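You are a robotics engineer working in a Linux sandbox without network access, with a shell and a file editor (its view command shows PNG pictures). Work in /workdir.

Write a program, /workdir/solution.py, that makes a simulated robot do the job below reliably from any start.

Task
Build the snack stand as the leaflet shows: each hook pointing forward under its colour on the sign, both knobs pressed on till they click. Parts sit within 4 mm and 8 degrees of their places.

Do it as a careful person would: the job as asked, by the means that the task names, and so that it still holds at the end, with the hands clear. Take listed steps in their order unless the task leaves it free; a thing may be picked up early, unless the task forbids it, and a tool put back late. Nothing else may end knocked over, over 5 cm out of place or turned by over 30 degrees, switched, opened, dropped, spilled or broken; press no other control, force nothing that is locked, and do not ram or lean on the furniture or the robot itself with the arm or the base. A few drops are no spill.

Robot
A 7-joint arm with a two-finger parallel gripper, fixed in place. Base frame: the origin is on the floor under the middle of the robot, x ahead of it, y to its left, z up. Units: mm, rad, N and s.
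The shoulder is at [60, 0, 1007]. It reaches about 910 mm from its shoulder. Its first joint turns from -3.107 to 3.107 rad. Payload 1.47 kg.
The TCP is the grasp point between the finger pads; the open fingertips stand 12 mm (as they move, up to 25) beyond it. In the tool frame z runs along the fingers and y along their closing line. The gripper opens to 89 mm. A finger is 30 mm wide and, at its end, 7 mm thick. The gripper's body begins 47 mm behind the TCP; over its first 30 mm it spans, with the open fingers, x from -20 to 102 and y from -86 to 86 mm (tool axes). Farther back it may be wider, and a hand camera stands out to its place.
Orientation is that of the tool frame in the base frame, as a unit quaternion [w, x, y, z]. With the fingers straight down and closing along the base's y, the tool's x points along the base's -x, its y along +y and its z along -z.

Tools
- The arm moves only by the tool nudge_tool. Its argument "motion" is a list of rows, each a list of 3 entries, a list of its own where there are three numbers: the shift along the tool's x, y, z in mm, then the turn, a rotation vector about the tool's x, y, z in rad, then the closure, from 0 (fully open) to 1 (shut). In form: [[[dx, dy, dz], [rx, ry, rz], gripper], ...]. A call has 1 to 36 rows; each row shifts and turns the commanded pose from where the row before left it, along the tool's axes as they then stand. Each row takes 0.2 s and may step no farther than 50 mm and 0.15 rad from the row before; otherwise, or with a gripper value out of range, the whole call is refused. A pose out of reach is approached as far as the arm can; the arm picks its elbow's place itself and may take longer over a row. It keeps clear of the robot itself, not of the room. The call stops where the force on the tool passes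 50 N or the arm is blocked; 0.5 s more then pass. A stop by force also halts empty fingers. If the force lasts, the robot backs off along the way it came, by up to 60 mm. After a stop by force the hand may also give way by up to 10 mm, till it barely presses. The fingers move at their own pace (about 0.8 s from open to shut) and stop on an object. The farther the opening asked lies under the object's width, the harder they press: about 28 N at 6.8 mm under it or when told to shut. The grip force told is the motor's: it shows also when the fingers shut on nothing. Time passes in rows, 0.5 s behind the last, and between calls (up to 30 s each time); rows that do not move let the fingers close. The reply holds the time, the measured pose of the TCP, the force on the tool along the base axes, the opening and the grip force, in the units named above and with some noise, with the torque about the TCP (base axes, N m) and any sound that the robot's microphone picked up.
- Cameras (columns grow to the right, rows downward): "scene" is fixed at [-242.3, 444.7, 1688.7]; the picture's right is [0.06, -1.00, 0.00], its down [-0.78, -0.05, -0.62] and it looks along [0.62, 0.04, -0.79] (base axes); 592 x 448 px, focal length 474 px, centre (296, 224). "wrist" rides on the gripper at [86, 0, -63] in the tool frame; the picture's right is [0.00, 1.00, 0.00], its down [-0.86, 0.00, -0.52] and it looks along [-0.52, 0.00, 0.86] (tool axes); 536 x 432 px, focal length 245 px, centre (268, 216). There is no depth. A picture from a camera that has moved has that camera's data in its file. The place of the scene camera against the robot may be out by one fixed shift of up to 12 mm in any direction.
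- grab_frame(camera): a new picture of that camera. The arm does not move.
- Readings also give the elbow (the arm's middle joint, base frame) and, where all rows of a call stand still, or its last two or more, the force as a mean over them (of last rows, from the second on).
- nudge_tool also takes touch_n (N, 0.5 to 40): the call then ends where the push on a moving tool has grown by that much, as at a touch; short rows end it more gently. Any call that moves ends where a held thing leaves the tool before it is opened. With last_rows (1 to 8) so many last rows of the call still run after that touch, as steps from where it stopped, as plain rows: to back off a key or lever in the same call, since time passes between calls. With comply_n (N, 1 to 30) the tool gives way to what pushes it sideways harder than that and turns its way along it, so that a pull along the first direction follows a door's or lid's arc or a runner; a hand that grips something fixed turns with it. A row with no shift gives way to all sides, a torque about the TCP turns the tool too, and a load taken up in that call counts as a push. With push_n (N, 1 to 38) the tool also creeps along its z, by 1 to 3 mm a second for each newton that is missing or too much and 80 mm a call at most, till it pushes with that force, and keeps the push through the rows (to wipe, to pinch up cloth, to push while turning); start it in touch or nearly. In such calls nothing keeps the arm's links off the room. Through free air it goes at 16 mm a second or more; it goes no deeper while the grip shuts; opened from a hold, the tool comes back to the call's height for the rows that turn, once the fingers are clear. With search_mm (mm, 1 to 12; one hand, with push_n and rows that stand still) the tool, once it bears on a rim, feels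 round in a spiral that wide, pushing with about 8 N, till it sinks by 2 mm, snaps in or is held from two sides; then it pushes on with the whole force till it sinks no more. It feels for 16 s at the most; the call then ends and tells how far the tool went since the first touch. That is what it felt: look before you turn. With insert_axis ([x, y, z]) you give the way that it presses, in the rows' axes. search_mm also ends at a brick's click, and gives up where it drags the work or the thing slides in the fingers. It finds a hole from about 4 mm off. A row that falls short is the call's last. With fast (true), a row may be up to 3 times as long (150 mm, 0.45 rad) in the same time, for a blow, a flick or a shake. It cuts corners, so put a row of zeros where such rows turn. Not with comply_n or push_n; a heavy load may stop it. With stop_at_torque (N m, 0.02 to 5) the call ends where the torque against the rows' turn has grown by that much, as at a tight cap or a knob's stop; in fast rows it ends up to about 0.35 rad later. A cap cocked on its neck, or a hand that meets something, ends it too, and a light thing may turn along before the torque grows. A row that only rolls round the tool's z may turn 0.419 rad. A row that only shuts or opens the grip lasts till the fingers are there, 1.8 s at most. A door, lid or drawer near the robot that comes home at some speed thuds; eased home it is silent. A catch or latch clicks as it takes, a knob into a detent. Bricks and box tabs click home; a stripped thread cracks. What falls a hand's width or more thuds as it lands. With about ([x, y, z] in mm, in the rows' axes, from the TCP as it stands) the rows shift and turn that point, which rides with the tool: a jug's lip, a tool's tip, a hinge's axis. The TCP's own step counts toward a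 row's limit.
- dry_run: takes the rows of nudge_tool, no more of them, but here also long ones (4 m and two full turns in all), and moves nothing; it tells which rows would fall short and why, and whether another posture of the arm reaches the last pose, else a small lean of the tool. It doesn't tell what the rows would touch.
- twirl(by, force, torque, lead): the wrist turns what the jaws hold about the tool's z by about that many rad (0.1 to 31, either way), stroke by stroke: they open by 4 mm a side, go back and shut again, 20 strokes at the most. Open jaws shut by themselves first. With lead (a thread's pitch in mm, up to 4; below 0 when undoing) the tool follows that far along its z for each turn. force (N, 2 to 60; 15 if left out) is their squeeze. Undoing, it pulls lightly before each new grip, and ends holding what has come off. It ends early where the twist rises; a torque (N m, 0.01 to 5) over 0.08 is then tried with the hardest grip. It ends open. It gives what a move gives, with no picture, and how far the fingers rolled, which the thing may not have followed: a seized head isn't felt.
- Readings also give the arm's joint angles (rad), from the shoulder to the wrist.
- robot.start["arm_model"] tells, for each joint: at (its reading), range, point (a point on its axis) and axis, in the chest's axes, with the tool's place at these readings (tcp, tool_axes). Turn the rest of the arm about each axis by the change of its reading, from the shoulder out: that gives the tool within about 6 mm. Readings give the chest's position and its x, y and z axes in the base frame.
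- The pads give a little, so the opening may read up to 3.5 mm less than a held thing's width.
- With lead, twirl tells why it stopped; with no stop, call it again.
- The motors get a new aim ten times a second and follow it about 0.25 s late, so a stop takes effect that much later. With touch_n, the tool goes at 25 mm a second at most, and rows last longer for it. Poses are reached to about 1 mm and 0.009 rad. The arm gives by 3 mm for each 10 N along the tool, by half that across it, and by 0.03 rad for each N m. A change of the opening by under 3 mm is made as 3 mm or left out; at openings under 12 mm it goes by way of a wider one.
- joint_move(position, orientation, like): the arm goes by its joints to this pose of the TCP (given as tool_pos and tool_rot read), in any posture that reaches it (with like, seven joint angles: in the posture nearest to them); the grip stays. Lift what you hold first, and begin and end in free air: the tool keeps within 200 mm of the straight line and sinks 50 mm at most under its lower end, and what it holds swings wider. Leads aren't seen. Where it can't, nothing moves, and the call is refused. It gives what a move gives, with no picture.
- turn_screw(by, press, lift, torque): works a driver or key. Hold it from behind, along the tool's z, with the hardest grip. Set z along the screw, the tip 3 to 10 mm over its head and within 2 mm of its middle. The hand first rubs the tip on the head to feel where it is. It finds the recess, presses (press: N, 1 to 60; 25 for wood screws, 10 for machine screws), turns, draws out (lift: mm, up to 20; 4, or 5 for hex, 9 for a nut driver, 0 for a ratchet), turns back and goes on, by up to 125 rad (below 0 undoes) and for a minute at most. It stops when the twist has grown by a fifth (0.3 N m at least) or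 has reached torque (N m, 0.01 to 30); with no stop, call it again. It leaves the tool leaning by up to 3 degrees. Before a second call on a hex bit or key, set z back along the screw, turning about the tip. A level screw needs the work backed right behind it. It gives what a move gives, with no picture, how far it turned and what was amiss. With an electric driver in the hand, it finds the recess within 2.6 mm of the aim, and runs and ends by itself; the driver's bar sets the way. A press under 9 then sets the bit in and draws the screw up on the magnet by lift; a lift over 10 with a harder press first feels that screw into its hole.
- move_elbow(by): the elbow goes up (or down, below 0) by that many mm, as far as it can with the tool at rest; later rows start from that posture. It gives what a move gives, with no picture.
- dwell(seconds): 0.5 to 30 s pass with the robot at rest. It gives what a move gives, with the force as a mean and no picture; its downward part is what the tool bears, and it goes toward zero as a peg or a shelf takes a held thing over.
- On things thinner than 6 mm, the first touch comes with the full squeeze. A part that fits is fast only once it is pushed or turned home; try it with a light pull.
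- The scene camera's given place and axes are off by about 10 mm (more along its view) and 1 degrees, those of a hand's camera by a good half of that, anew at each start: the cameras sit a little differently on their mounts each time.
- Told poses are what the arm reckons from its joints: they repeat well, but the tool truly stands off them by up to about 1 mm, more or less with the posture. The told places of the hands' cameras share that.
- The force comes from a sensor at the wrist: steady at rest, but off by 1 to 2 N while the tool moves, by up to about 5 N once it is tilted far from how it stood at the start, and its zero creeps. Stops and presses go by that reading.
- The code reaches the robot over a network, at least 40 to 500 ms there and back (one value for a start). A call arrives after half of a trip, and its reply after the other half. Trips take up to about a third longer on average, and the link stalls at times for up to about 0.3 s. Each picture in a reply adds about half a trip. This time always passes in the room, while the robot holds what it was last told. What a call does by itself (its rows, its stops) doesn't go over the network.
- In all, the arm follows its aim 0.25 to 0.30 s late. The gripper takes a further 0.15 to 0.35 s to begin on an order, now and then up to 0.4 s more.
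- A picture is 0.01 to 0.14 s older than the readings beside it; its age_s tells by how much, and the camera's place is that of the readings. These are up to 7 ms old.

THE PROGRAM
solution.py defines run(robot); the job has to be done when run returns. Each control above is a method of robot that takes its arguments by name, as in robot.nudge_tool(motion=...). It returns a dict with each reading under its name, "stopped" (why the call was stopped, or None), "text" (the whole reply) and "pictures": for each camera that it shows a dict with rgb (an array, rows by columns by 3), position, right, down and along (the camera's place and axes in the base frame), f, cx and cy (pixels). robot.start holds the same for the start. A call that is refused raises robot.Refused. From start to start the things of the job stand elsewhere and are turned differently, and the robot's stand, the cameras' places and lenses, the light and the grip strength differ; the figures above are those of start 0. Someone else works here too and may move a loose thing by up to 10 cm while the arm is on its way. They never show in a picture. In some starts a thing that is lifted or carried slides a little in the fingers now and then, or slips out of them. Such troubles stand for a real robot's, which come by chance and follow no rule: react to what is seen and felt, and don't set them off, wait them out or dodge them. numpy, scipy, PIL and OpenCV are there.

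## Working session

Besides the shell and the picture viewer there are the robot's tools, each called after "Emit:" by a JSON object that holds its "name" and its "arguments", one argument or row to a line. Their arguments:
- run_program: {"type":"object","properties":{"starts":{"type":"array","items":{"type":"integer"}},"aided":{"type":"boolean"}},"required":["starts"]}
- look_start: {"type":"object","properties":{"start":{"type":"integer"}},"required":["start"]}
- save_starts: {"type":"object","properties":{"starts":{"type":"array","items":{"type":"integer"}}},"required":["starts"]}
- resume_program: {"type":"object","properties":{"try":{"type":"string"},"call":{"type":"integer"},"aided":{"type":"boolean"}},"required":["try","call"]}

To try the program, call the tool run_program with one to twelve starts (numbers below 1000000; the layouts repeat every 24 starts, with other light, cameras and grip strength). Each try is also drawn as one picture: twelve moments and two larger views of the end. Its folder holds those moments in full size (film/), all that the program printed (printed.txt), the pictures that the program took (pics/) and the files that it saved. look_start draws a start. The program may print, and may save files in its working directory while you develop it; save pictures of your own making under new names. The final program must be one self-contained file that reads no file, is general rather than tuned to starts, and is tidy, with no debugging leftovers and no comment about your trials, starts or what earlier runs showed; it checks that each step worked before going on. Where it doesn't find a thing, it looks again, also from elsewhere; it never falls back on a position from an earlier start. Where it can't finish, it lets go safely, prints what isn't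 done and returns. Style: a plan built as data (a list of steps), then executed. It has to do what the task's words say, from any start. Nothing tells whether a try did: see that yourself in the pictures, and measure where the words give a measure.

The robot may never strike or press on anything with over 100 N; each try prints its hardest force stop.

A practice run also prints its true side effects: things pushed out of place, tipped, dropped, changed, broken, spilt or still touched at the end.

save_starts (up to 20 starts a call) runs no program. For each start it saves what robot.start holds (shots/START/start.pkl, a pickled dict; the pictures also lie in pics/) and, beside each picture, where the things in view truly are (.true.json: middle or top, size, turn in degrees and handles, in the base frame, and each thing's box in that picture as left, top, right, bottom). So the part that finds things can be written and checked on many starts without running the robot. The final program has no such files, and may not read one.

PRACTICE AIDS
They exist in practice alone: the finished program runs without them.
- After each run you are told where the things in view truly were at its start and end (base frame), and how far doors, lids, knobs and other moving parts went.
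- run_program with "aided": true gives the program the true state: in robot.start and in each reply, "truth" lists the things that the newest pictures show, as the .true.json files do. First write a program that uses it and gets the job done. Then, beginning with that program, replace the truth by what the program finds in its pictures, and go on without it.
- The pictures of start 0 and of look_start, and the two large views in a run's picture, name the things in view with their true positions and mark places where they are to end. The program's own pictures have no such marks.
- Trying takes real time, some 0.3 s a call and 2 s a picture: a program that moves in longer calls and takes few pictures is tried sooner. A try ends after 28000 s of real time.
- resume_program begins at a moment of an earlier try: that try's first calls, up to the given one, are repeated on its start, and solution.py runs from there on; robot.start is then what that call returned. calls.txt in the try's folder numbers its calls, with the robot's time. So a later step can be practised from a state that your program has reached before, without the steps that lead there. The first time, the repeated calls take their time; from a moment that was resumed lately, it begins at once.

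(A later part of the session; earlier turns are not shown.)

View /workdir/runs/007_start1/film.png

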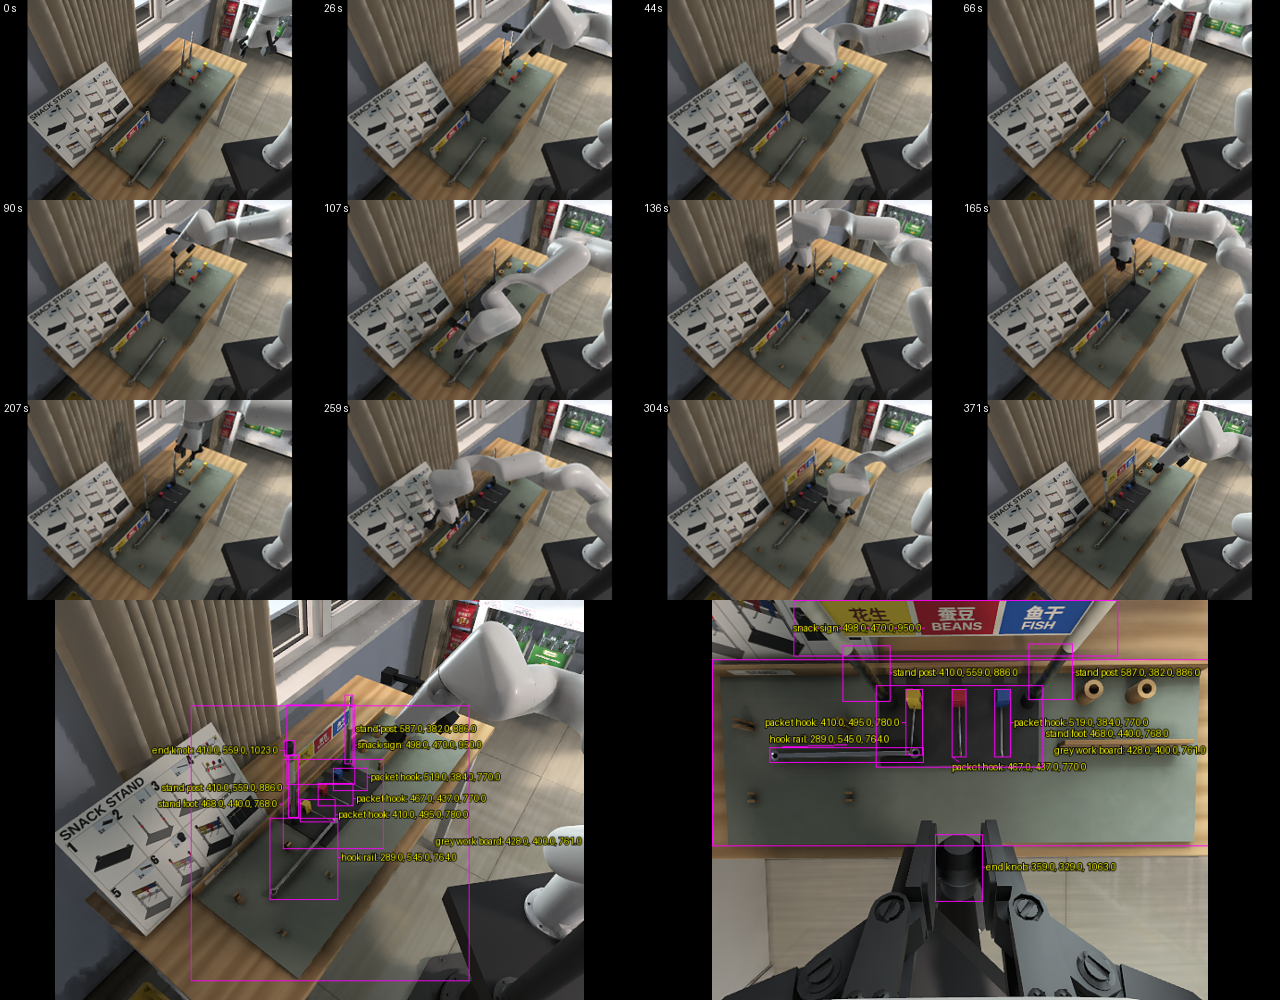

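```bash
cd /workdir; ls dev; wc -l dev/*.py
```

```text
D.pkl
base.py
collect.py
debug.py
env.py
exp1.py
mont.py
p0_geom.py
p1_shape.py
p2_parts.py
p3_vision.py
p5_arm.py
param.py
t1.py
t2.py
tools.py
   48 dev/base.py
   57 dev/collect.py
   21 dev/debug.py
    1 dev/env.py
  103 dev/exp1.py
   17 dev/mont.py
   74 dev/p0_geom.py
  107 dev/p1_shape.py
   64 dev/p2_parts.py
  201 dev/p3_vision.py
   76 dev/p5_arm.py
   31 dev/param.py
    8 dev/t1.py
   62 dev/t2.py
   37 dev/tools.py
  907 total
```

```bash
cd /workdir; cat dev/p0_geom.py dev/p1_shape.py dev/p2_parts.py
```

```text
import math
from dataclasses import dataclass, field

import cv2
import numpy as np
from scipy.spatial.transform import Rotation

# ---------------------------------------------------------------- geometry

X, Y, UP = np.eye(3)
SHOULDER = np.array([60.0, 0.0, 1007.0])
FINGERS_DOWN = np.diag([1.0, -1.0, -1.0])


def norm(v):
    return float(np.linalg.norm(v))


def unit(v):
    return np.asarray(v, float) / max(norm(v), 1e-12)


def wrap(angle):
    return (angle + math.pi) % (2 * math.pi) - math.pi


def turn(rotvec):
    return Rotation.from_rotvec(rotvec).as_matrix()


def rotvec(matrix):
    return Rotation.from_matrix(matrix[:3, :3]).as_rotvec()


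def frame(origin=(0, 0, 0), axes=None):
    pose = np.eye(4)
    pose[:3, 3] = origin
    if axes is not None:
        pose[:3, :3] = axes
    return pose


def inverse(pose):
    return frame(-pose[:3, :3].T @ pose[:3, 3], pose[:3, :3].T)


def apply(pose, points):
    return np.asarray(points, float) @ pose[:3, :3].T + pose[:3, 3]


def shifted(pose, by):
    return frame(pose[:3, 3] + by, pose[:3, :3])


def level(bearing):
    """The level unit vector of a bearing."""
    return np.array([math.cos(bearing), math.sin(bearing), 0.0])


def bearing_of(v):
    return math.atan2(v[1], v[0])


def tool_axes(bearing, tilt=0.0):
    """Camera side towards the bearing, fingers swung that way from straight down by tilt."""
    return turn(UP * bearing) @ turn(-Y * tilt) @ FINGERS_DOWN


def swing_of(axes):
    """Splits tool axes into the swing of the fingers from straight down and the bearing."""
    hinge = np.cross(-UP, axes[:3, 2])
    swing = unit(hinge) * math.atan2(norm(hinge), -axes[2, 2])
    return swing, bearing_of(turn(-swing) @ axes[:3, 0])


# ---------------------------------------------------------------- shapes

SKIN = 0.2


class Block:
    """A box between two corners."""

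    def __init__(self, low, high):
        self.low, self.high = np.array(low, float), np.array(high, float)

    def corners(self):
        return np.array([np.where(k, self.high, self.low) for k in np.ndindex(2, 2, 2)])

    def outline(self, eye):
        c = self.corners()
        return [c[[i, i + bit]] for i in range(8) for bit in (1, 2, 4) if not i & bit]

    def hides(self, points, eye):
        ray = eye - points
        ray[np.abs(ray) < 1e-9] = 1e-9
        a, b = (self.low + SKIN - points) / ray, (self.high - SKIN - points) / ray
        return np.maximum(np.minimum(a, b).max(1), 0) < np.minimum(np.maximum(a, b).min(1), 1)


class Turned:
    """A solid of revolution; the profile lists (height, radius) along the axis."""

    def __init__(self, base, profile, axis=UP, rims=None):
        self.base, self.axis, self.profile = np.array(base, float), unit(axis), profile
        self.rims = profile if rims is None else rims
        self.side = unit(np.cross(self.axis, [0.36, 0.8, 0.1]))
        self.spans = [(a, b) for a, b in zip(profile, profile[1:]) if b[0] > a[0]]

    def circle(self, height, radius, count=25):
        angle = np.linspace(0, 2 * math.pi, count)[:, None]
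        across = np.cos(angle) * self.side + np.sin(angle) * np.cross(self.axis, self.side)
        return self.base + height * self.axis + radius * across

    def corners(self):
        return np.vstack([self.circle(h, r, 13) for h, r in self.profile])

    def outline(self, eye):
        lines = [self.circle(h, r) for h, r in self.rims]
        height = (eye - self.base) @ self.axis
        out = eye - self.base - height * self.axis
        for (h0, r0), (h1, r1) in self.spans:
            cos = (r0 + (r1 - r0) * (height - h0) / (h1 - h0)) / max(norm(out), 1e-9)
            if abs(cos) < 1:
                for sin in (math.sqrt(1 - cos * cos), -math.sqrt(1 - cos * cos)):
                    way = cos * unit(out) + sin * np.cross(self.axis, unit(out))
                    lines.append(self.base + np.outer([h0, h1], self.axis) + np.outer([r0, r1], way))
        return lines

    def hides(self, points, eye):
        start, ray = points - self.base, eye - points
        h, rise = start @ self.axis, ray @ self.axis + 1e-9
        start, ray = start - np.outer(h, self.axis), ray - np.outer(rise, self.axis)
        hidden = np.zeros(len(points), bool)
        for (h0, r0), (h1, r1) in self.spans:
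            slope = (r1 - r0) / (h1 - h0)
            ta, tb = (h0 + SKIN - h) / rise, (h1 - SKIN - h) / rise
            t0, t1 = np.maximum(np.minimum(ta, tb), 0), np.minimum(np.maximum(ta, tb), 1)
            radius, growth = r0 - SKIN + slope * (h - h0), slope * rise
            a = (ray * ray).sum(1) - growth ** 2 + 1e-12
            b = (start * ray).sum(1) - radius * growth
            c = (start * start).sum(1) - radius ** 2
            for t in (t0, t1, np.clip(-b / a, t0, t1)):
                hidden |= (t0 < t1) & (a * t * t + 2 * b * t + c < 0)
        return hidden


class Shape:
    """Solids, and marks (polylines) that show on their faces."""

    def __init__(self, solids, marks=(), screens=()):
        self.solids, self.screens = list(solids), list(screens)
        self.marks = [np.array(m, float) for m in marks]
        self.corners = np.vstack([s.corners() for s in self.solids + self.screens])
        self.middle = (self.corners.min(0) + self.corners.max(0)) / 2

    def outline(self, eye, pitch):
        """Points along the edges seen from the eye, pitch radians apart, with their tangents."""
        points, tangents = [], []
        for line in [e for s in self.solids for e in s.outline(eye)] + self.marks:
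            legs = np.diff(line, axis=0)
            sight = line[:-1] + legs / 2 - eye
            seen = np.linalg.norm(np.cross(legs, sight), axis=1) / (sight * sight).sum(1)
            run = np.r_[0, np.cumsum(seen + 1e-9)]
            count = min(int(run[-1] / pitch + 0.3), 40)
            at = (np.arange(count) + 0.5) * run[-1] / max(count, 1)
            leg = np.searchsorted(run, at) - 1
            points.append(line[leg] + legs[leg] * ((at - run[leg]) / np.diff(run)[leg])[:, None])
            tangents.append(legs[leg] / np.linalg.norm(legs[leg], axis=1, keepdims=True))
        return np.vstack(points), np.vstack(tangents)

    def hides(self, points, eye):
        hidden = np.zeros(len(points), bool)
        for solid in self.solids + self.screens:
            hidden |= solid.hides(points, eye)
        return hidden


def ring(centre, radius):
    return Turned(centre, [(0, radius)]).circle(0, radius)


# ---------------------------------------------------------------- the kit, in mm
# The board's frame has its origin in the middle of its top, x to the right and y to the back.

HALF_SPAN = 125.0
POST_LENGTH, SHOULDER_HEIGHT = 263.0, 160.0
PLATE, SOCKET_TOP = 5.0, 37.5
RAIL_HEIGHT, SIGN_HEIGHT, KNOB_LENGTH = 22.0, 70.0, 28.0
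HOOK_CROWN, HOOK_HEIGHT = 12.0, 30.0
FIELD_PITCH = 78.0
SIDES = (-HALF_SPAN, HALF_SPAN)
FIELDS = (-FIELD_PITCH, 0.0, FIELD_PITCH)

FOOT_AT, SIGN_AT = (0, 100, 0), (-295, 60, 0)
CUPS_AT = [(230, 110, 0), (320, 110, 0)]
HOOKS_AT = [(x, 20, 45) for x in (210, 290, 370)]


def field_border(x):
    return [(x + side * 35.7, -2.5, z) for side, z in ((-1, 21.5), (1, 21.5), (1, 66), (-1, 66), (-1, 21.5))]


BOARD = Shape([Block((-440, -160, -9), (440, 160, 0)), Block((-440, 152, 0), (440, 160, 25)),
               Block((180, 16, 0), (400, 24, 33)), *(Turned(at, [(0, 16), (30, 16)]) for at in CUPS_AT)])
FOOT = Shape([Block((-144.7, -114.5, 0), (144.7, 29.3, PLATE)),
              *(Turned((x, 0, 0), [(PLATE, 14), (SOCKET_TOP, 14)]) for x in SIDES)],
             [ring((x, 0, SOCKET_TOP), r) for x in SIDES for r in (8.3, 10.1)])
POST = Shape([Turned((0, 0, 0), [(0, 7.7), (SHOULDER_HEIGHT, 7.7), (SHOULDER_HEIGHT, 3.6), (257, 3.6),
                                 (POST_LENGTH, 1.4)],
                     rims=[(0, 7.7), (SHOULDER_HEIGHT, 7.7), (POST_LENGTH, 1.4)])])
RAIL = Shape([Block((-117, -4.2, 0), (117, 4.2, RAIL_HEIGHT)),
              *(Turned((x, 0, 0), [(0, 9), (RAIL_HEIGHT, 9)]) for x in SIDES)],
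             [ring((x, 0, RAIL_HEIGHT), 4.2) for x in SIDES])
HOOK = Shape([Block((-10.8, -9.6, -HOOK_CROWN), (10.8, 9.6, 0)),
              Block((-10.8, -9.6, -HOOK_HEIGHT), (10.8, -5, -1)), Block((-10.8, 5, -HOOK_HEIGHT), (10.8, 9.6, -1)),
              Turned((0, -9.6, -20.4), [(0, 1.3), (78, 1.3)], -Y, []),
              Turned((0, -87.6, -20.4), [(0, 1.3), (13.4, 1.3)], (0, -12, 6), [(13.4, 1.3)])])
SIGN = Shape([Block((-117, -2.4, 20.5), (117, 2.4, 69.5)),
              *(Turned((x, 0, 0), [(0, 9.3), (SIGN_HEIGHT, 9.3)]) for x in SIDES)],
             [*(ring((x, 0, SIGN_HEIGHT), 4.6) for x in SIDES), *(field_border(x) for x in FIELDS)])
KNOB = Shape([Turned((0, 0, 0), [(0, 9), (9.5, 9), (9.5, 9.9), (22.7, 11.3), (KNOB_LENGTH, 6.3)],
                     rims=[(0, 9), (9.5, 9.5), (22.7, 11.3), (KNOB_LENGTH, 6.3)])],
             [ring((0, 0, 0), 5)])

# The hand, in the tool frame.

FULL_OPENING = 88.8
LENS, GAZE = np.array([86.0, 0.0, -63.0]), unit([-0.517, 0.0, 0.856])


def finger_reach(opening):
    """How far the fingertips stand beyond the TCP."""
    return 25 - 13 * (opening / FULL_OPENING) ** 2


def hand_shape(opening):
    half, tip = opening / 2, finger_reach(opening)
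    blocks = [Block((-22, -47, -150), (22, 47, -46))]
    for depth, thick, back in ((16, 8, 0), (12, 13, 16), (12, 24, 40), (11, 46, 55)):
        for side in (-1, 1):
            near, far = sorted((side * (half - 0.5), side * (half + thick)))
            blocks.append(Block((-depth, near, -60), (depth, far, tip + 1 - back)))
    return Shape([], screens=blocks)
```

```bash
cd /workdir; cat dev/p3_vision.py dev/p5_arm.py
```

```text
# ---------------------------------------------------------------- seeing

@dataclass
class Body:
    """A shape at a pose in the room or, when held, in the tool frame."""
    shape: Shape
    pose: np.ndarray
    held: bool = False

    def seen_in(self, view):
        return view.tool @ self.pose if self.held else self.pose

    @property
    def middle(self):
        return apply(self.pose, self.shape.middle)


@dataclass
class Mount:
    """How a camera truly sits, in the frame in which it is said to sit."""
    pose: np.ndarray = field(default_factory=frame)


class View:
    """One picture with its camera, and the tool's pose and opening when it was taken."""

    def __init__(self, picture, mount, tool=None, opening=0.0):
        self.rgb = np.asarray(picture["rgb"], np.float32)
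        self.focal = float(picture["f"])
        self.centre = np.array([picture["cx"], picture["cy"]]) - 0.5
        axes = np.array([picture[k] for k in ("right", "down", "along")], float).T
        self.told = frame(picture["position"], Rotation.from_matrix(axes).as_matrix())
        self.mount, self.tool = mount, tool
        self.hand = [] if tool is None else [Body(hand_shape(opening), frame(), True)]
        self.soft = cv2.GaussianBlur(self.rgb, (0, 0), 0.8)
        light = cv2.GaussianBlur(self.rgb.mean(2), (0, 0), 5)
        self.gain = 1 / (0.035 * light + 1.2)
        self.slopes = [cv2.Scharr(self.soft, -1, *d, scale=1 / 32) for d in ((1, 0), (0, 1))]

    @property
    def pose(self):
        return self.told @ self.mount.pose

    @property
    def eye(self):
        return self.pose[:3, 3]

    def project(self, points):
        local = apply(inverse(self.pose), points)
        return local[..., :2] / np.maximum(local[..., 2:], 1e-3) * self.focal + self.centre

    def rays(self, pixels):
        flat = (np.asarray(pixels, float) - self.centre) / self.focal
        return np.concatenate([flat, np.ones_like(flat[..., :1])], -1) @ self.pose[:3, :3].T

    def on_level(self, pixels, height):
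        rays = self.rays(pixels)
        return self.eye + rays * (height - self.eye[2]) / np.minimum(rays[..., 2:], -1e-3)

    def shows(self, points, others=()):
        """Which of the points lie in the picture, hidden neither by the hand nor by the others."""
        pixels = self.project(points)
        clear = ((pixels > 3) & (pixels < np.array(self.rgb.shape[1::-1]) - 4)).all(1)
        for body in [*self.hand, *others]:
            if clear.any():
                into = inverse(body.seen_in(self))
                clear[clear] = ~body.shape.hides(apply(into, points[clear]), apply(into, self.eye))
        return clear

    def sample(self, image, pixels, order=cv2.INTER_LINEAR):
        return cv2.remap(image, np.asarray(pixels, np.float32), None, order, borderMode=cv2.BORDER_REPLICATE)

    def edges(self, body, others=(), spacing=3.0):
        """The body's visible edge points: in the room, in the picture, and their normals there."""
        pose = body.seen_in(self)
        points, tangents = body.shape.outline(apply(inverse(pose), self.eye), spacing / self.focal)
        points, tangents = apply(pose, points), tangents @ pose[:3, :3].T
        clear = self.shows(points, [body, *(o for o in others if o is not body)])
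        points, tangents = points[clear], tangents[clear]
        pixels = self.project(points)
        along = self.project(points + 0.1 * tangents) - pixels
        along /= np.linalg.norm(along, axis=1, keepdims=True) + 1e-12
        return points, pixels, along[:, ::-1] * [1, -1]

    def contrast(self, pixels, normals):
        """How strong an edge runs across each normal at the pixels (one row for each normal)."""
        gx, gy = (self.sample(s, pixels, cv2.INTER_CUBIC) for s in self.slopes)
        nx, ny = normals[:, 0, None, None], normals[:, 1, None, None]
        across = np.sqrt(((gx * nx + gy * ny) ** 2).mean(2))
        along = np.sqrt(((gx * ny - gy * nx) ** 2).mean(2))
        return across, along

    def crossings(self, pixels, normals, reach):
        """Offsets along the normals at which the picture has edges, and their clearness (0 to 1)."""
        steps = np.arange(-reach - 1, reach + 2.0)
        across, along = self.contrast(pixels[:, None] + steps[:, None] * normals[:, None], normals)
        before, here, after = across[:, :-2], across[:, 1:-1], across[:, 2:]
        offsets = steps[1:-1] + np.clip((after - before) / (2 * (2 * here - before - after) + 1e-9), -0.5, 0.5)
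        clear = np.maximum(here - 1.2 * along[:, 1:-1], 0) * self.sample(self.gain, pixels[:, None])
        return offsets, (here >= before) * (here > after) * clear ** 2 / (clear ** 2 + 1)

    def sensitivity(self, points, normals, pivot, axes):
        """Pixels moved along the normals for a shift along, and a turn about, the axes."""
        local = apply(inverse(self.pose), points)
        push = np.c_[normals, -(normals * local[:, :2]).sum(1) / local[:, 2]] * (self.focal / local[:, 2:])
        push = push @ self.pose[:3, :3].T
        return np.c_[push @ axes, np.cross(points - pivot, push) @ axes]


class Freedom:
    """How far a body or a mount may be off: shifts (mm) and turns (rad) in axes at a pivot."""

    def __init__(self, owner, shifts=(0, 0, 0), turns=(0, 0, 0), pivot=(0, 0, 0), axes=None):
        self.owner, self.start = owner, owner.pose
        self.hub = frame(apply(owner.pose, pivot), owner.pose[:3, :3] if axes is None else axes)
        spread = np.r_[shifts, turns].astype(float)
        self.spread = np.diag(spread)[:, spread > 0]

    def set(self, amounts):
        step = self.spread @ amounts
        self.owner.pose = self.hub @ frame(step[:3], turn(step[3:])) @ inverse(self.hub) @ self.start
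        self.pivot = apply(self.hub, step[:3])

    def effect(self, view, body, points, normals):
        if self.owner is view.mount:
            base, sign = view.told, -1
        else:
            base, sign = view.tool if body.held else frame(), self.owner is body
        axes = base[:3, :3] @ self.hub[:3, :3]
        return sign * view.sensitivity(points, normals, apply(base, self.pivot), axes) @ self.spread


def agreement(moves, offsets, clearness, blur):
    return clearness * np.exp(-0.5 * ((offsets - moves[:, None]) / blur) ** 2)


def settle(slopes, offsets, clearness, known, step, blurs):
    """Robust least squares from a first step; gives the step and how well the edges then agree."""
    for blur in blurs:
        votes = agreement(slopes @ step, offsets, clearness, blur)
        total = votes.sum(1) + 1e-9
        weighted = slopes.T * (total / (total + 0.5) / blur ** 2)
        step = np.linalg.solve(weighted @ slopes + np.eye(len(step)),
                               weighted @ ((votes * offsets).sum(1) / total) - known)
    score = agreement(slopes @ step, offsets, clearness, blurs[-1]).max(1).sum()
    return step, score - 0.5 * norm(known + step) ** 2


def promising_steps(slopes, offsets, clearness, reach, count):
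    """The best of many trial steps, scored against widened edges."""
    blur = max(1.2, reach / 8)
    grid = np.arange(-reach - 1, reach + 2)
    table = np.stack([agreement(np.full(len(slopes), g), offsets, clearness, blur).max(1) for g in grid], 1)
    table[:, [0, -1]] = 0
    rows = np.arange(0, len(slopes), 1 + len(slopes) // 500)
    random = np.random.default_rng(0)
    steps = np.zeros((1, slopes.shape[1]))
    for width in (1.0, 0.4, 0.15):
        seeds = steps[random.integers(len(steps), size=1500)]
        steps = np.vstack([steps, seeds + width * random.normal(size=seeds.shape)])
        cells = np.clip(np.rint(steps @ slopes[rows].T).astype(int) + reach + 1, 0, len(grid) - 1)
        steps = steps[np.argsort(0.5 * (steps ** 2).sum(1) - table[rows, cells].sum(1))[:40]]
    return steps[::len(steps) // count], blur


def fit(views, bodies, freedoms, others=(), reach=8):
    """Moves what is free until the bodies' edges lie on those of the pictures."""
    sizes = np.cumsum([f.spread.shape[1] for f in freedoms])
    amounts = np.zeros(sizes[-1])
    for span in (reach, 4, 3, 0):
        for freedom, part in zip(freedoms, np.split(amounts, sizes[:-1])):
            freedom.set(part)
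        found = []
        for view in views if span else ():
            for body in bodies:
                points, pixels, normals = view.edges(body, [*bodies, *others])
                if len(points):
                    slopes = np.hstack([f.effect(view, body, points, normals) for f in freedoms])
                    found.append((slopes, *view.crossings(pixels, normals, span)))
        if not found:
            break
        slopes, offsets, clearness = (np.vstack(column) for column in zip(*found))
        steps, blurs = [0 * amounts], [1.2, 0.9, 0.8, 0.8]
        if span > 4:
            steps, blur = promising_steps(slopes, offsets, clearness, span, 5)
            blurs = np.geomspace(blur, 1.0, 6)
        tries = [settle(slopes, offsets, clearness, amounts, step, blurs) for step in steps]
        amounts = amounts + max(tries, key=lambda t: t[1])[0]


def support(views, body, others=()):
    """The share of a body's visible edges that the pictures bear out, and the count of points."""
    marks = [np.zeros(0)]
    for view in views:
        points, pixels, normals = view.edges(body, others)
        if len(points):
            marks.append(agreement(np.zeros(len(points)), *view.crossings(pixels, normals, 2), 0.8).max(1))
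    marks = np.concatenate(marks)
    return marks.sum() / (len(marks) + 5), len(marks)


# ---------------------------------------------------------------- the arm

class Trouble(Exception):
    """A step did not go as it should."""


def pose_in(reply):
    w, x, y, z = reply["tool_rot"]
    return frame(reply["tool_pos"], Rotation.from_quat([x, y, z, w]).as_matrix())


def between(start, end, stride):
    """Poses from start to end; the roll goes the way that keeps the last joint in its range."""
    (swing0, roll0), (swing1, roll1) = swing_of(start), swing_of(end)
    if abs(wrap(roll1 - roll0)) < 0.3:
        roll1 = roll0 + wrap(roll1 - roll0)
    else:
        arm0, arm1 = (bearing_of(p[:3, 3] - SHOULDER) for p in (start, end))
        roll0, roll1 = arm0 + wrap(roll0 - arm0), arm1 + wrap(roll1 - arm1)
    way = end[:3, 3] - start[:3, 3]
    count = max(1, math.ceil(max(norm(way) / stride, math.hypot(norm(swing1 - swing0), roll1 - roll0) / 0.12)))
    return [frame(start[:3, 3] + t * way, turn(swing0 + t * (swing1 - swing0)) @ tool_axes(roll0 + t * (roll1 - roll0)))
            for t in np.arange(1, count + 1) / count]


class Arm:
    """The robot's controls in terms of poses."""

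    def __init__(self, robot):
        self.robot, self.closure = robot, 0.0
        self.mounts = {"wrist": Mount(), "scene": Mount()}
        self.note(robot.start)
        self.aim = self.pose

    def note(self, reply):
        self.reply, self.pose = reply, pose_in(reply)
        self.opening, self.force = reply["opening"], np.array(reply["ft_force"], float)

    def run_rows(self, poses, **options):
        steps = [inverse(a) @ b for a, b in zip([self.aim, *poses], poses)]
        rows = [[s[:3, 3].tolist(), rotvec(s).tolist(), self.closure] for s in steps]
        self.note(self.robot.nudge_tool(motion=rows, **options))
        whole = not self.reply["stopped"] and "out of reach" not in self.reply["text"]
        self.aim = poses[-1] if whole else self.pose
        return whole

    def move(self, *goals, stride=35.0, **options):
        """Goes through the goals in straight lines; tells whether it got there."""
        poses = [self.aim]
        for goal in goals:
            poses += between(poses[-1], goal, stride)
        return all(self.run_rows(poses[i:i + 36], **options) for i in range(1, len(poses), 36))

    def line_up(self, goal, points=((0, 0, 0),), tolerance=0.5):
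        """Goes to a goal and trims till the points (tool frame) stand level with their places."""
        self.move(goal)
        for _ in range(6):
            if np.abs(apply(self.pose, points) - apply(goal, points))[:, :2].max() < tolerance:
                break
            error = inverse(self.pose) @ goal
            self.move(self.aim @ frame(0.6 * error[:3, 3], turn(0.6 * rotvec(error))))

    def swing_to(self, goal, posture):
        x, y, z, w = Rotation.from_matrix(goal[:3, :3]).as_quat()
        self.note(self.robot.joint_move(position=goal[:3, 3].tolist(), orientation=[w, x, y, z], like=list(posture)))
        self.aim = goal

    def set_opening(self, opening):
        self.closure = float(np.clip(1 - opening / FULL_OPENING, 0, 1))
        self.run_rows([self.aim])

    def look(self, camera="wrist"):
        picture = self.robot.grab_frame(camera=camera)["pictures"][camera]
        return View(picture, self.mounts[camera], self.pose if camera == "wrist" else None, self.opening)
```

```bash
cd /workdir; cat dev/debug.py dev/exp1.py dev/env.py dev/tools.py dev/mont.py
```

```text
import pickle as _pk, time as _time
np.set_printoptions(suppress=True,precision=2,linewidth=200)
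class Spy:
    def __init__(s,r):
        s.r=r; s.start=r.start; s.Refused=r.Refused; s.n=0; s.last=r.start; s.truth=r.start.get('truth'); s.tag=''
    def __getattr__(s,name):
        f=getattr(s.r,name)
        def call(**k):
            o=f(**k); s.n+=1
            if o.get('truth'): s.truth=o['truth']
            if name=='grab_frame':
                o2=dict(o); o2['tool']=pose_in(s.last); o2['opening']=s.last['opening']; _pk.dump(o2,open(f'p{s.n:03d}.pkl','wb')); print(f'  #{s.n} picture',k['camera'])
            elif 'tool_pos' in o:
                s.last=o
                known=('time_s','tool_pos','tool_rot','ft_force','moment','opening','finger_force','joint angles','elbow','chest','joints allow','mean force')
                extra=[l for l in o['text'].split('\n') if not l.startswith(known)]
                opt={a:b for a,b in k.items() if a not in('motion','position','orientation','like')}
                print(f"  #{s.n} {name[:5]}{len(k.get('motion',[]))} {opt or ''} t={o['time_s']} p={o['tool_pos']} F={o['ft_force']} M={o['moment']} o={o['opening']}/{o['finger_force']} q={np.round(o['joint angles'],1).tolist()}",*extra)
            return o
        return call
def eye_on(target,dist,axes): return frame(np.asarray(target,float)-axes@(GAZE*dist+LENS),axes)
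def run(robot):
    robot=Spy(robot); a=Arm(robot); T=robot.start['truth']; mount=a.mounts['wrist']
    sg=[t for t in T if t['name']=='snack sign'][0]
    yaw=math.radians(sg['yaw']); U=level(yaw); V=level(yaw+math.pi/2); H=yaw+math.pi/2
    O=np.array(sg['centre'],float)+295*U-60*V; O=round(O@U/10)*10*U+round(O@V/5)*5*V+749*UP
    B0=frame(O,turn(UP*yaw)); board=Body(BOARD,B0)
    B=lambda u,v,z:apply(board.pose,(u,v,z))
    def rel(p): 
        d=inverse(B0)@p; return d[:3,3].round(1),(rotvec(d)*1000).round()
    def truth(name): print('   truth',[((inverse(B0)@frame(t['centre']))[:3,3].round(1).tolist(),t['yaw'],t['tilt']) for t in robot.truth if t['name']==name])
    up=lambda p,z:shifted(p,UP*max(0,749+z-p[2,3]))
    at=lambda u,v,z,b=0,t=.5:frame(B(u,v,z),tool_axes(H+b,t))
    def home():
        h=at(0,-60,360); a.swing_to(h,[bearing_of(h[:3,3]-SHOULDER),-.3,0,2,0,1.3,0])
    def goto(p,z): a.move(up(a.aim,z),up(p,z),p)
    a.move(up(a.aim,360)); home()
    vs=[a.look()]
    for p in (at(-60,70,170,1.57,.1),at(0,0,140,0,.8),at(60,70,170,-1.57,.1)):
        goto(p,170); vs.append(a.look())
    whole=Body(Shape(BOARD.solids+[Block(s.low+FOOT_AT,s.high+FOOT_AT) if isinstance(s,Block) else Turned(s.base+FOOT_AT,s.profile) for s in FOOT.solids],[m+FOOT_AT for m in FOOT.marks]),B0)
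    for r in (16,6): fit(vs,[whole],[Freedom(mount,[6]*3,[.008]*3),Freedom(whole,[3]*3,[0,0,.005])],reach=r)
    print('mount',mount.pose[:3,3],rotvec(mount.pose)*1000,'board',rel(whole.pose)); board.pose=whole.pose
    foot=Body(FOOT,board.pose@frame(FOOT_AT)); posts=[]
    def lower(mm,n=6,stride=2.5):
        z=a.pose[2,3]; ok=a.move(shifted(a.aim,-UP*mm),stride=stride,touch_n=n); print('   lowered',round(z-a.pose[2,3],1),'of',mm); return z-a.pose[2,3]
    for cup,side in zip(CUPS_AT,SIDES):
        print('POST'); post=Body(POST,board.pose@frame(cup))
        a.move(up(a.aim,300),at(0,-20,330)); home(); a.set_opening(45)
        goto(at(cup[0],cup[1]-10,300),310); v=a.look()
        fit([v],[post],[Freedom(post,[.5,.5,0],[.01,.01,0])],[board],6); print('  post',rel(post.pose),support([v],post,[board]))
        g=frame(apply(post.pose,(0,0,228)),tool_axes(H,.5))
        a.move(shifted(g,UP*65)); a.move(g); a.set_opening(0)
        held=Body(POST,inverse(a.pose)@post.pose,True)
        a.move(shifted(a.aim,UP*55),stride=10,touch_n=15)
        goal=foot.pose@frame((side,0,SOCKET_TOP+12))
        a.move(goal@inverse(held.pose)); v=a.look(); truth('stand post')
        h0=held.pose; fit([v],[held],[Freedom(held,[1.5,.5,2],[.004,.015,0],(0,0,228),np.eye(3))],[],6)
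        print('  in hand',(inverse(h0)@held.pose)[:3,3],rotvec(inverse(h0)@held.pose)*1000,support([v],held))
        goal=foot.pose@frame((side,0,SOCKET_TOP+5))
        a.line_up(goal@inverse(held.pose),[held.pose[:3,3]],.7); a.look()
        lower(45); print('  end',rel(a.pose@held.pose))
        a.set_opening(40); a.move(shifted(a.aim,UP*70)); v=a.look(); truth('stand post')
        post.pose=foot.pose@frame((side,0,PLATE)); posts.append(post)
    vs=[]
    for p in (at(-70,30,290,0,.7),at(70,30,290,0,.7)): goto(p,300); vs.append(a.look())
    for p in posts:
        fit(vs,[p],[Freedom(p,[.3,.3,2],[.015,.015,0])],[foot],8); print('  post',rel(p.pose),rel(p.pose@frame((0,0,263))),support(vs,p,[foot]))
    tips=np.array([apply(p.pose,(0,0,263)) for p in posts])
    def thread(part,h,depth,bearing,drop):
        g=part.pose@frame((0,0,h)); g=frame(g[:3,3],tool_axes(bearing,0))
        a.set_opening(35); a.move(up(a.aim,200),shifted(g,UP*90)); a.move(g,stride=15); a.set_opening(0); a.look()
        held=Body(part.shape,inverse(a.pose)@part.pose,True)
        a.move(shifted(a.aim,UP*70),stride=10,touch_n=15)
        ang=bearing_of(tips[1]-tips[0]); ang+=math.pi*(abs(wrap(ang-bearing_of(part.pose[:3,0])))>1.57)
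        goal=frame(tips.mean(0)+UP*5,turn(UP*ang))@inverse(held.pose)
        a.move(at(-250,0,150,wrap(bearing_of(goal[:3,0])-H),0),shifted(goal,-V*90-U*150+UP*15),shifted(goal,-V*40+UP*8)); a.look(); a.look('scene'); truth('hook rail' if part.shape is RAIL else 'snack sign')
        a.line_up(goal,apply(held.pose,[(125,0,0),(-125,0,0)]),.7); a.look()
        lower(drop); print('  end',rel(a.pose@held.pose)); a.look()
        a.set_opening(30); a.move(shifted(a.aim,UP*depth),shifted(a.aim,UP*(depth+10)-V*60)); a.look(); truth('hook rail' if part.shape is RAIL else 'snack sign')
    print('RAIL'); a.move(at(0,-20,330)); home()
    t=[t for t in T if t['name']=='hook rail'][0]; rail=Body(RAIL,frame([*t['centre'][:2],749],turn(UP*math.radians(t['yaw']))))
    a.set_opening(88); goto(eye_on(rail.middle+V*30,230,tool_axes(H,.4)),200); v=a.look()
    fit([v],[rail],[Freedom(rail,[2,2,0],[0,0,.02])],[board],6); print('  rail',rel(rail.pose),support([v],rail)); truth('hook rail')
    b=bearing_of(rail.pose[:3,0]); b+=math.pi*(abs(wrap(b-H-1.57))>1.57)
    thread(rail,28,70,b,112)
    rail.pose=foot.pose@frame((0,0,165))
    for src,u in zip(HOOKS_AT,(0,78,-78)):
        print('HOOK'); a.move(at(0,-20,330)); home(); hook=Body(HOOK,board.pose@frame(src)); b=1.5708*(1 if u>0 else -1)
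        a.set_opening(40); goto(at(src[0],src[1]-30,120,b,0),160) if 0 else a.move(at(230,-60,250,b*.7,.1),at(src[0],src[1],100,b,0))
        v=a.look(); fit([v],[hook],[Freedom(hook,[2,.5,.5],[.02,0,.01])],[board],6); print('  hook',rel(hook.pose),support([v],hook,[board]))
        a.move(frame(apply(hook.pose,(0,0,9)),tool_axes(H+b)),stride=15); a.set_opening(0)
        held=Body(HOOK,inverse(a.pose)@frame(hook.pose[:3,3],board.pose[:3,:3]),True); held.pose[1,3]=0
        a.move(shifted(a.aim,UP*35),stride=8,touch_n=15)
        goal=rail.pose@frame((u,0,22+30+6))@inverse(held.pose)
        a.move(at(200,-60,200,b,0),shifted(goal,-V*150+UP*15),shifted(goal,UP*10)); v=a.look(); truth('packet hook')
        h0=held.pose; fit([v],[held],[Freedom(held,[2,.5,2],[.02,.03,.02],(0,0,0),np.eye(3))],[],6)
        print('  in hand',(inverse(h0)@held.pose)[:3,3],rotvec(inverse(h0)@held.pose)*1000,support([v],held))
        a.line_up(goal); lower(28,5,2); print('  end',rel(a.pose@held.pose))
        a.set_opening(40); a.move(shifted(a.aim,UP*45)); a.look(); truth('packet hook'); a.move(shifted(a.aim,UP*50-V*100))
    print('SIGN'); home(); sign=Body(SIGN,board.pose@frame(SIGN_AT))
    a.set_opening(88); goto(eye_on(sign.middle,230,tool_axes(H,.8)),200); v=a.look()
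    fit([v],[sign],[Freedom(sign,[2,1,0],[.02,0,.01])],[board],6); print('  sign',rel(sign.pose),support([v],sign))
    thread(sign,45,60,H+1.5708,90)
    for t,tip in zip([t for t in T if t['name']=='end knob'],tips):
        print('KNOB'); a.move(at(0,-20,330)); home(); a.set_opening(88)
        goto(eye_on(t['centre'],170,tool_axes(H-1.57,.3)),330); v=a.look(); best=[]
        for flip in (0,math.pi):
            A=turn(UP*(math.radians(t['yaw'])+flip))@turn(Y*math.pi/2); k=Body(KNOB,frame(np.array([*t['centre'][:2],760.5])-A[:,2]*14,A))
            fit([v],[k],[Freedom(k,[2,2,0],[0,0,.1],(0,0,14),np.eye(3))],[],6); best.append((support([v],k)[0],k))
        print('  ',[b[0] for b in best]); k=max(best,key=lambda b:b[0])[1]
        g=frame(apply(k.pose,(0,0,19))+UP*15,tool_axes(bearing_of(k.pose[:3,2])))
        a.set_opening(45); a.move(shifted(g,UP*50)); a.move(g,stride=15); a.set_opening(0); a.look()
        held=Body(KNOB,inverse(a.pose)@k.pose,True); held.pose[1,3]=0
        az=bearing_of(tip-SHOULDER); goal=frame(tip+UP*6-tool_axes(az,math.pi/2)@held.pose[:3,3],tool_axes(az,math.pi/2))
        a.move(shifted(a.aim,UP*60),stride=15); a.move(at(0,-100,330))
        a.swing_to(shifted(goal,UP*80-V*40),[az,-.5,0,2.3,0,-.6,0]); a.move(shifted(goal,UP*25)); v=a.look(); truth('end knob')
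        h0=held.pose; fit([v],[held],[Freedom(held,[2,.5,2],[0,.05,.05],(0,0,14),np.eye(3))],[],6)
        print('  in hand',(inverse(h0)@held.pose)[:3,3],rotvec(inverse(h0)@held.pose)*1000,support([v],held))
        a.line_up(goal,[held.pose[:3,3]]); a.look(); lower(22,5,1.5); print('  end',rel(a.pose@held.pose))
        a.move(a.aim,a.aim,a.aim); lower(12,25,1); print('  end',rel(a.pose@held.pose)); a.look()
        a.set_opening(50); a.move(shifted(a.aim,UP*40)); a.look(); truth('end knob'); a.move(shifted(a.aim,UP*40-V*60)); home()
    a.look(); a.look('scene')
for f in sorted(__import__('glob').glob('/workdir/dev/p[0-9]_*.py'))+['/workdir/dev/tools.py']: exec(compile(open(f).read(),f,'exec'))
import pickle,json,sys,glob,time
def load_view(f,mount,cam='wrist'):
    o=pickle.load(open(f,'rb'))
    if cam not in o['pictures']: cam='scene'
    cp=lambda p:frame(p['position'],Rotation.from_matrix(np.array([p['right'],p['down'],p['along']]).T).as_matrix())
    if 'tool' in o: T=o['tool']
    else:
        s0=pickle.load(open('/workdir/shots/%d/start.pkl'%int(f.split('_start')[1].split('/')[0]),'rb'))
        w,x,y,z=s0['tool_rot']; T0=frame(s0['tool_pos'],Rotation.from_quat([x,y,z,w]).as_matrix())
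        T=cp(o['pictures'][cam])@inverse(cp(s0['pictures']['wrist']))@T0
    v=View(o['pictures'][cam],mount,T if cam=='wrist' else None,o.get('opening',88.7)); v.truth=o.get('truth'); v.name=f; return v
def draw(view,bodies,others=(),box=None,scale=2,gamma=.7,spacing=3):
    im=(255*(np.clip(view.rgb,0,255)/255)**gamma).astype(np.uint8)[:,:,::-1]
    x0,y0,x1,y1=box or (0,0,im.shape[1],im.shape[0])
    im=cv2.copyMakeBorder(im,300,300,300,300,cv2.BORDER_CONSTANT)[y0+300:y1+300,x0+300:x1+300]
    im=cv2.resize(im,None,fx=scale,fy=scale,interpolation=cv2.INTER_CUBIC)
    for b in bodies:
        pts,px,n=view.edges(b,[*bodies,*others],spacing)
        for p in px:
            q=((p-[x0,y0]+.5)*scale-.5)*16
            cv2.circle(im,(int(q[0]),int(q[1])),int(16*(1 if scale>2.5 else .6)),(0,0,255),-1,cv2.LINE_AA,4)
    return im
def zoom(view,bodies,at,r=40,size=400,others=(),**k):
    c=np.clip(np.round(view.project(np.array([at],float))[0]).astype(int),-200,700)
    return draw(view,bodies,others,(c[0]-r,c[1]-r,c[0]+r,c[1]+r),size/(2*r),**k)
def sheet(ims,cols=3,out='/workdir/v/m.png'):
    h=max(i.shape[0] for i in ims); w=max(i.shape[1] for i in ims); rows=(len(ims)+cols-1)//cols
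    M=np.zeros((rows*h,cols*w,3),np.uint8)
    for k,i in enumerate(ims): M[k//cols*h:k//cols*h+i.shape[0],k%cols*w:k%cols*w+i.shape[1]]=i
    cv2.imwrite(out,M)
def true_board(start):
    T=json.load(open(f'/workdir/shots/{start%24}/pics/000_scene.true.json'))['things']
    sg=[t for t in T if t['name']=='snack sign'][0]; yaw=math.radians(sg['yaw']); U=level(yaw); V=level(yaw+math.pi/2)
    O=np.array(sg['centre'],float)+295*U-60*V
    u,v=round(O@U/10)*10,round(O@V/5)*5
    return frame(u*U+v*V+749*UP,turn(UP*yaw))
np.set_printoptions(suppress=True,precision=2,linewidth=160)
import sys,pickle,cv2,numpy as np
def load(f):
    if f.endswith('.pkl'):
        o=pickle.load(open(f,'rb')); p=o['pictures']; p=p.get('wrist') or p.get('scene'); return np.ascontiguousarray(p['rgb'][:,:,::-1])
    return cv2.imread(f)
def mont(ims,out,cols=3,scale=1.):
    ims=[cv2.resize(i,None,fx=scale,fy=scale,interpolation=cv2.INTER_CUBIC if scale>1 else cv2.INTER_AREA) for i in ims]
    h=max(i.shape[0] for i in ims); w=max(i.shape[1] for i in ims)
    rows=(len(ims)+cols-1)//cols
    M=np.zeros((rows*h,cols*w,3),np.uint8)
    for k,i in enumerate(ims): M[k//cols*h:k//cols*h+i.shape[0],k%cols*w:k%cols*w+i.shape[1]]=i
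    cv2.imwrite(out,M)
if __name__=='__main__':
    cols=int(sys.argv[1]); sc=float(sys.argv[2]); ims=[]
    for f in sys.argv[3:]:
        im=load(f); cv2.putText(im,f.split('/')[-1][:30],(4,14),0,.5,(0,255,255),1); ims.append(im)
    mont(ims,'/workdir/v/m.png',cols,sc)
```

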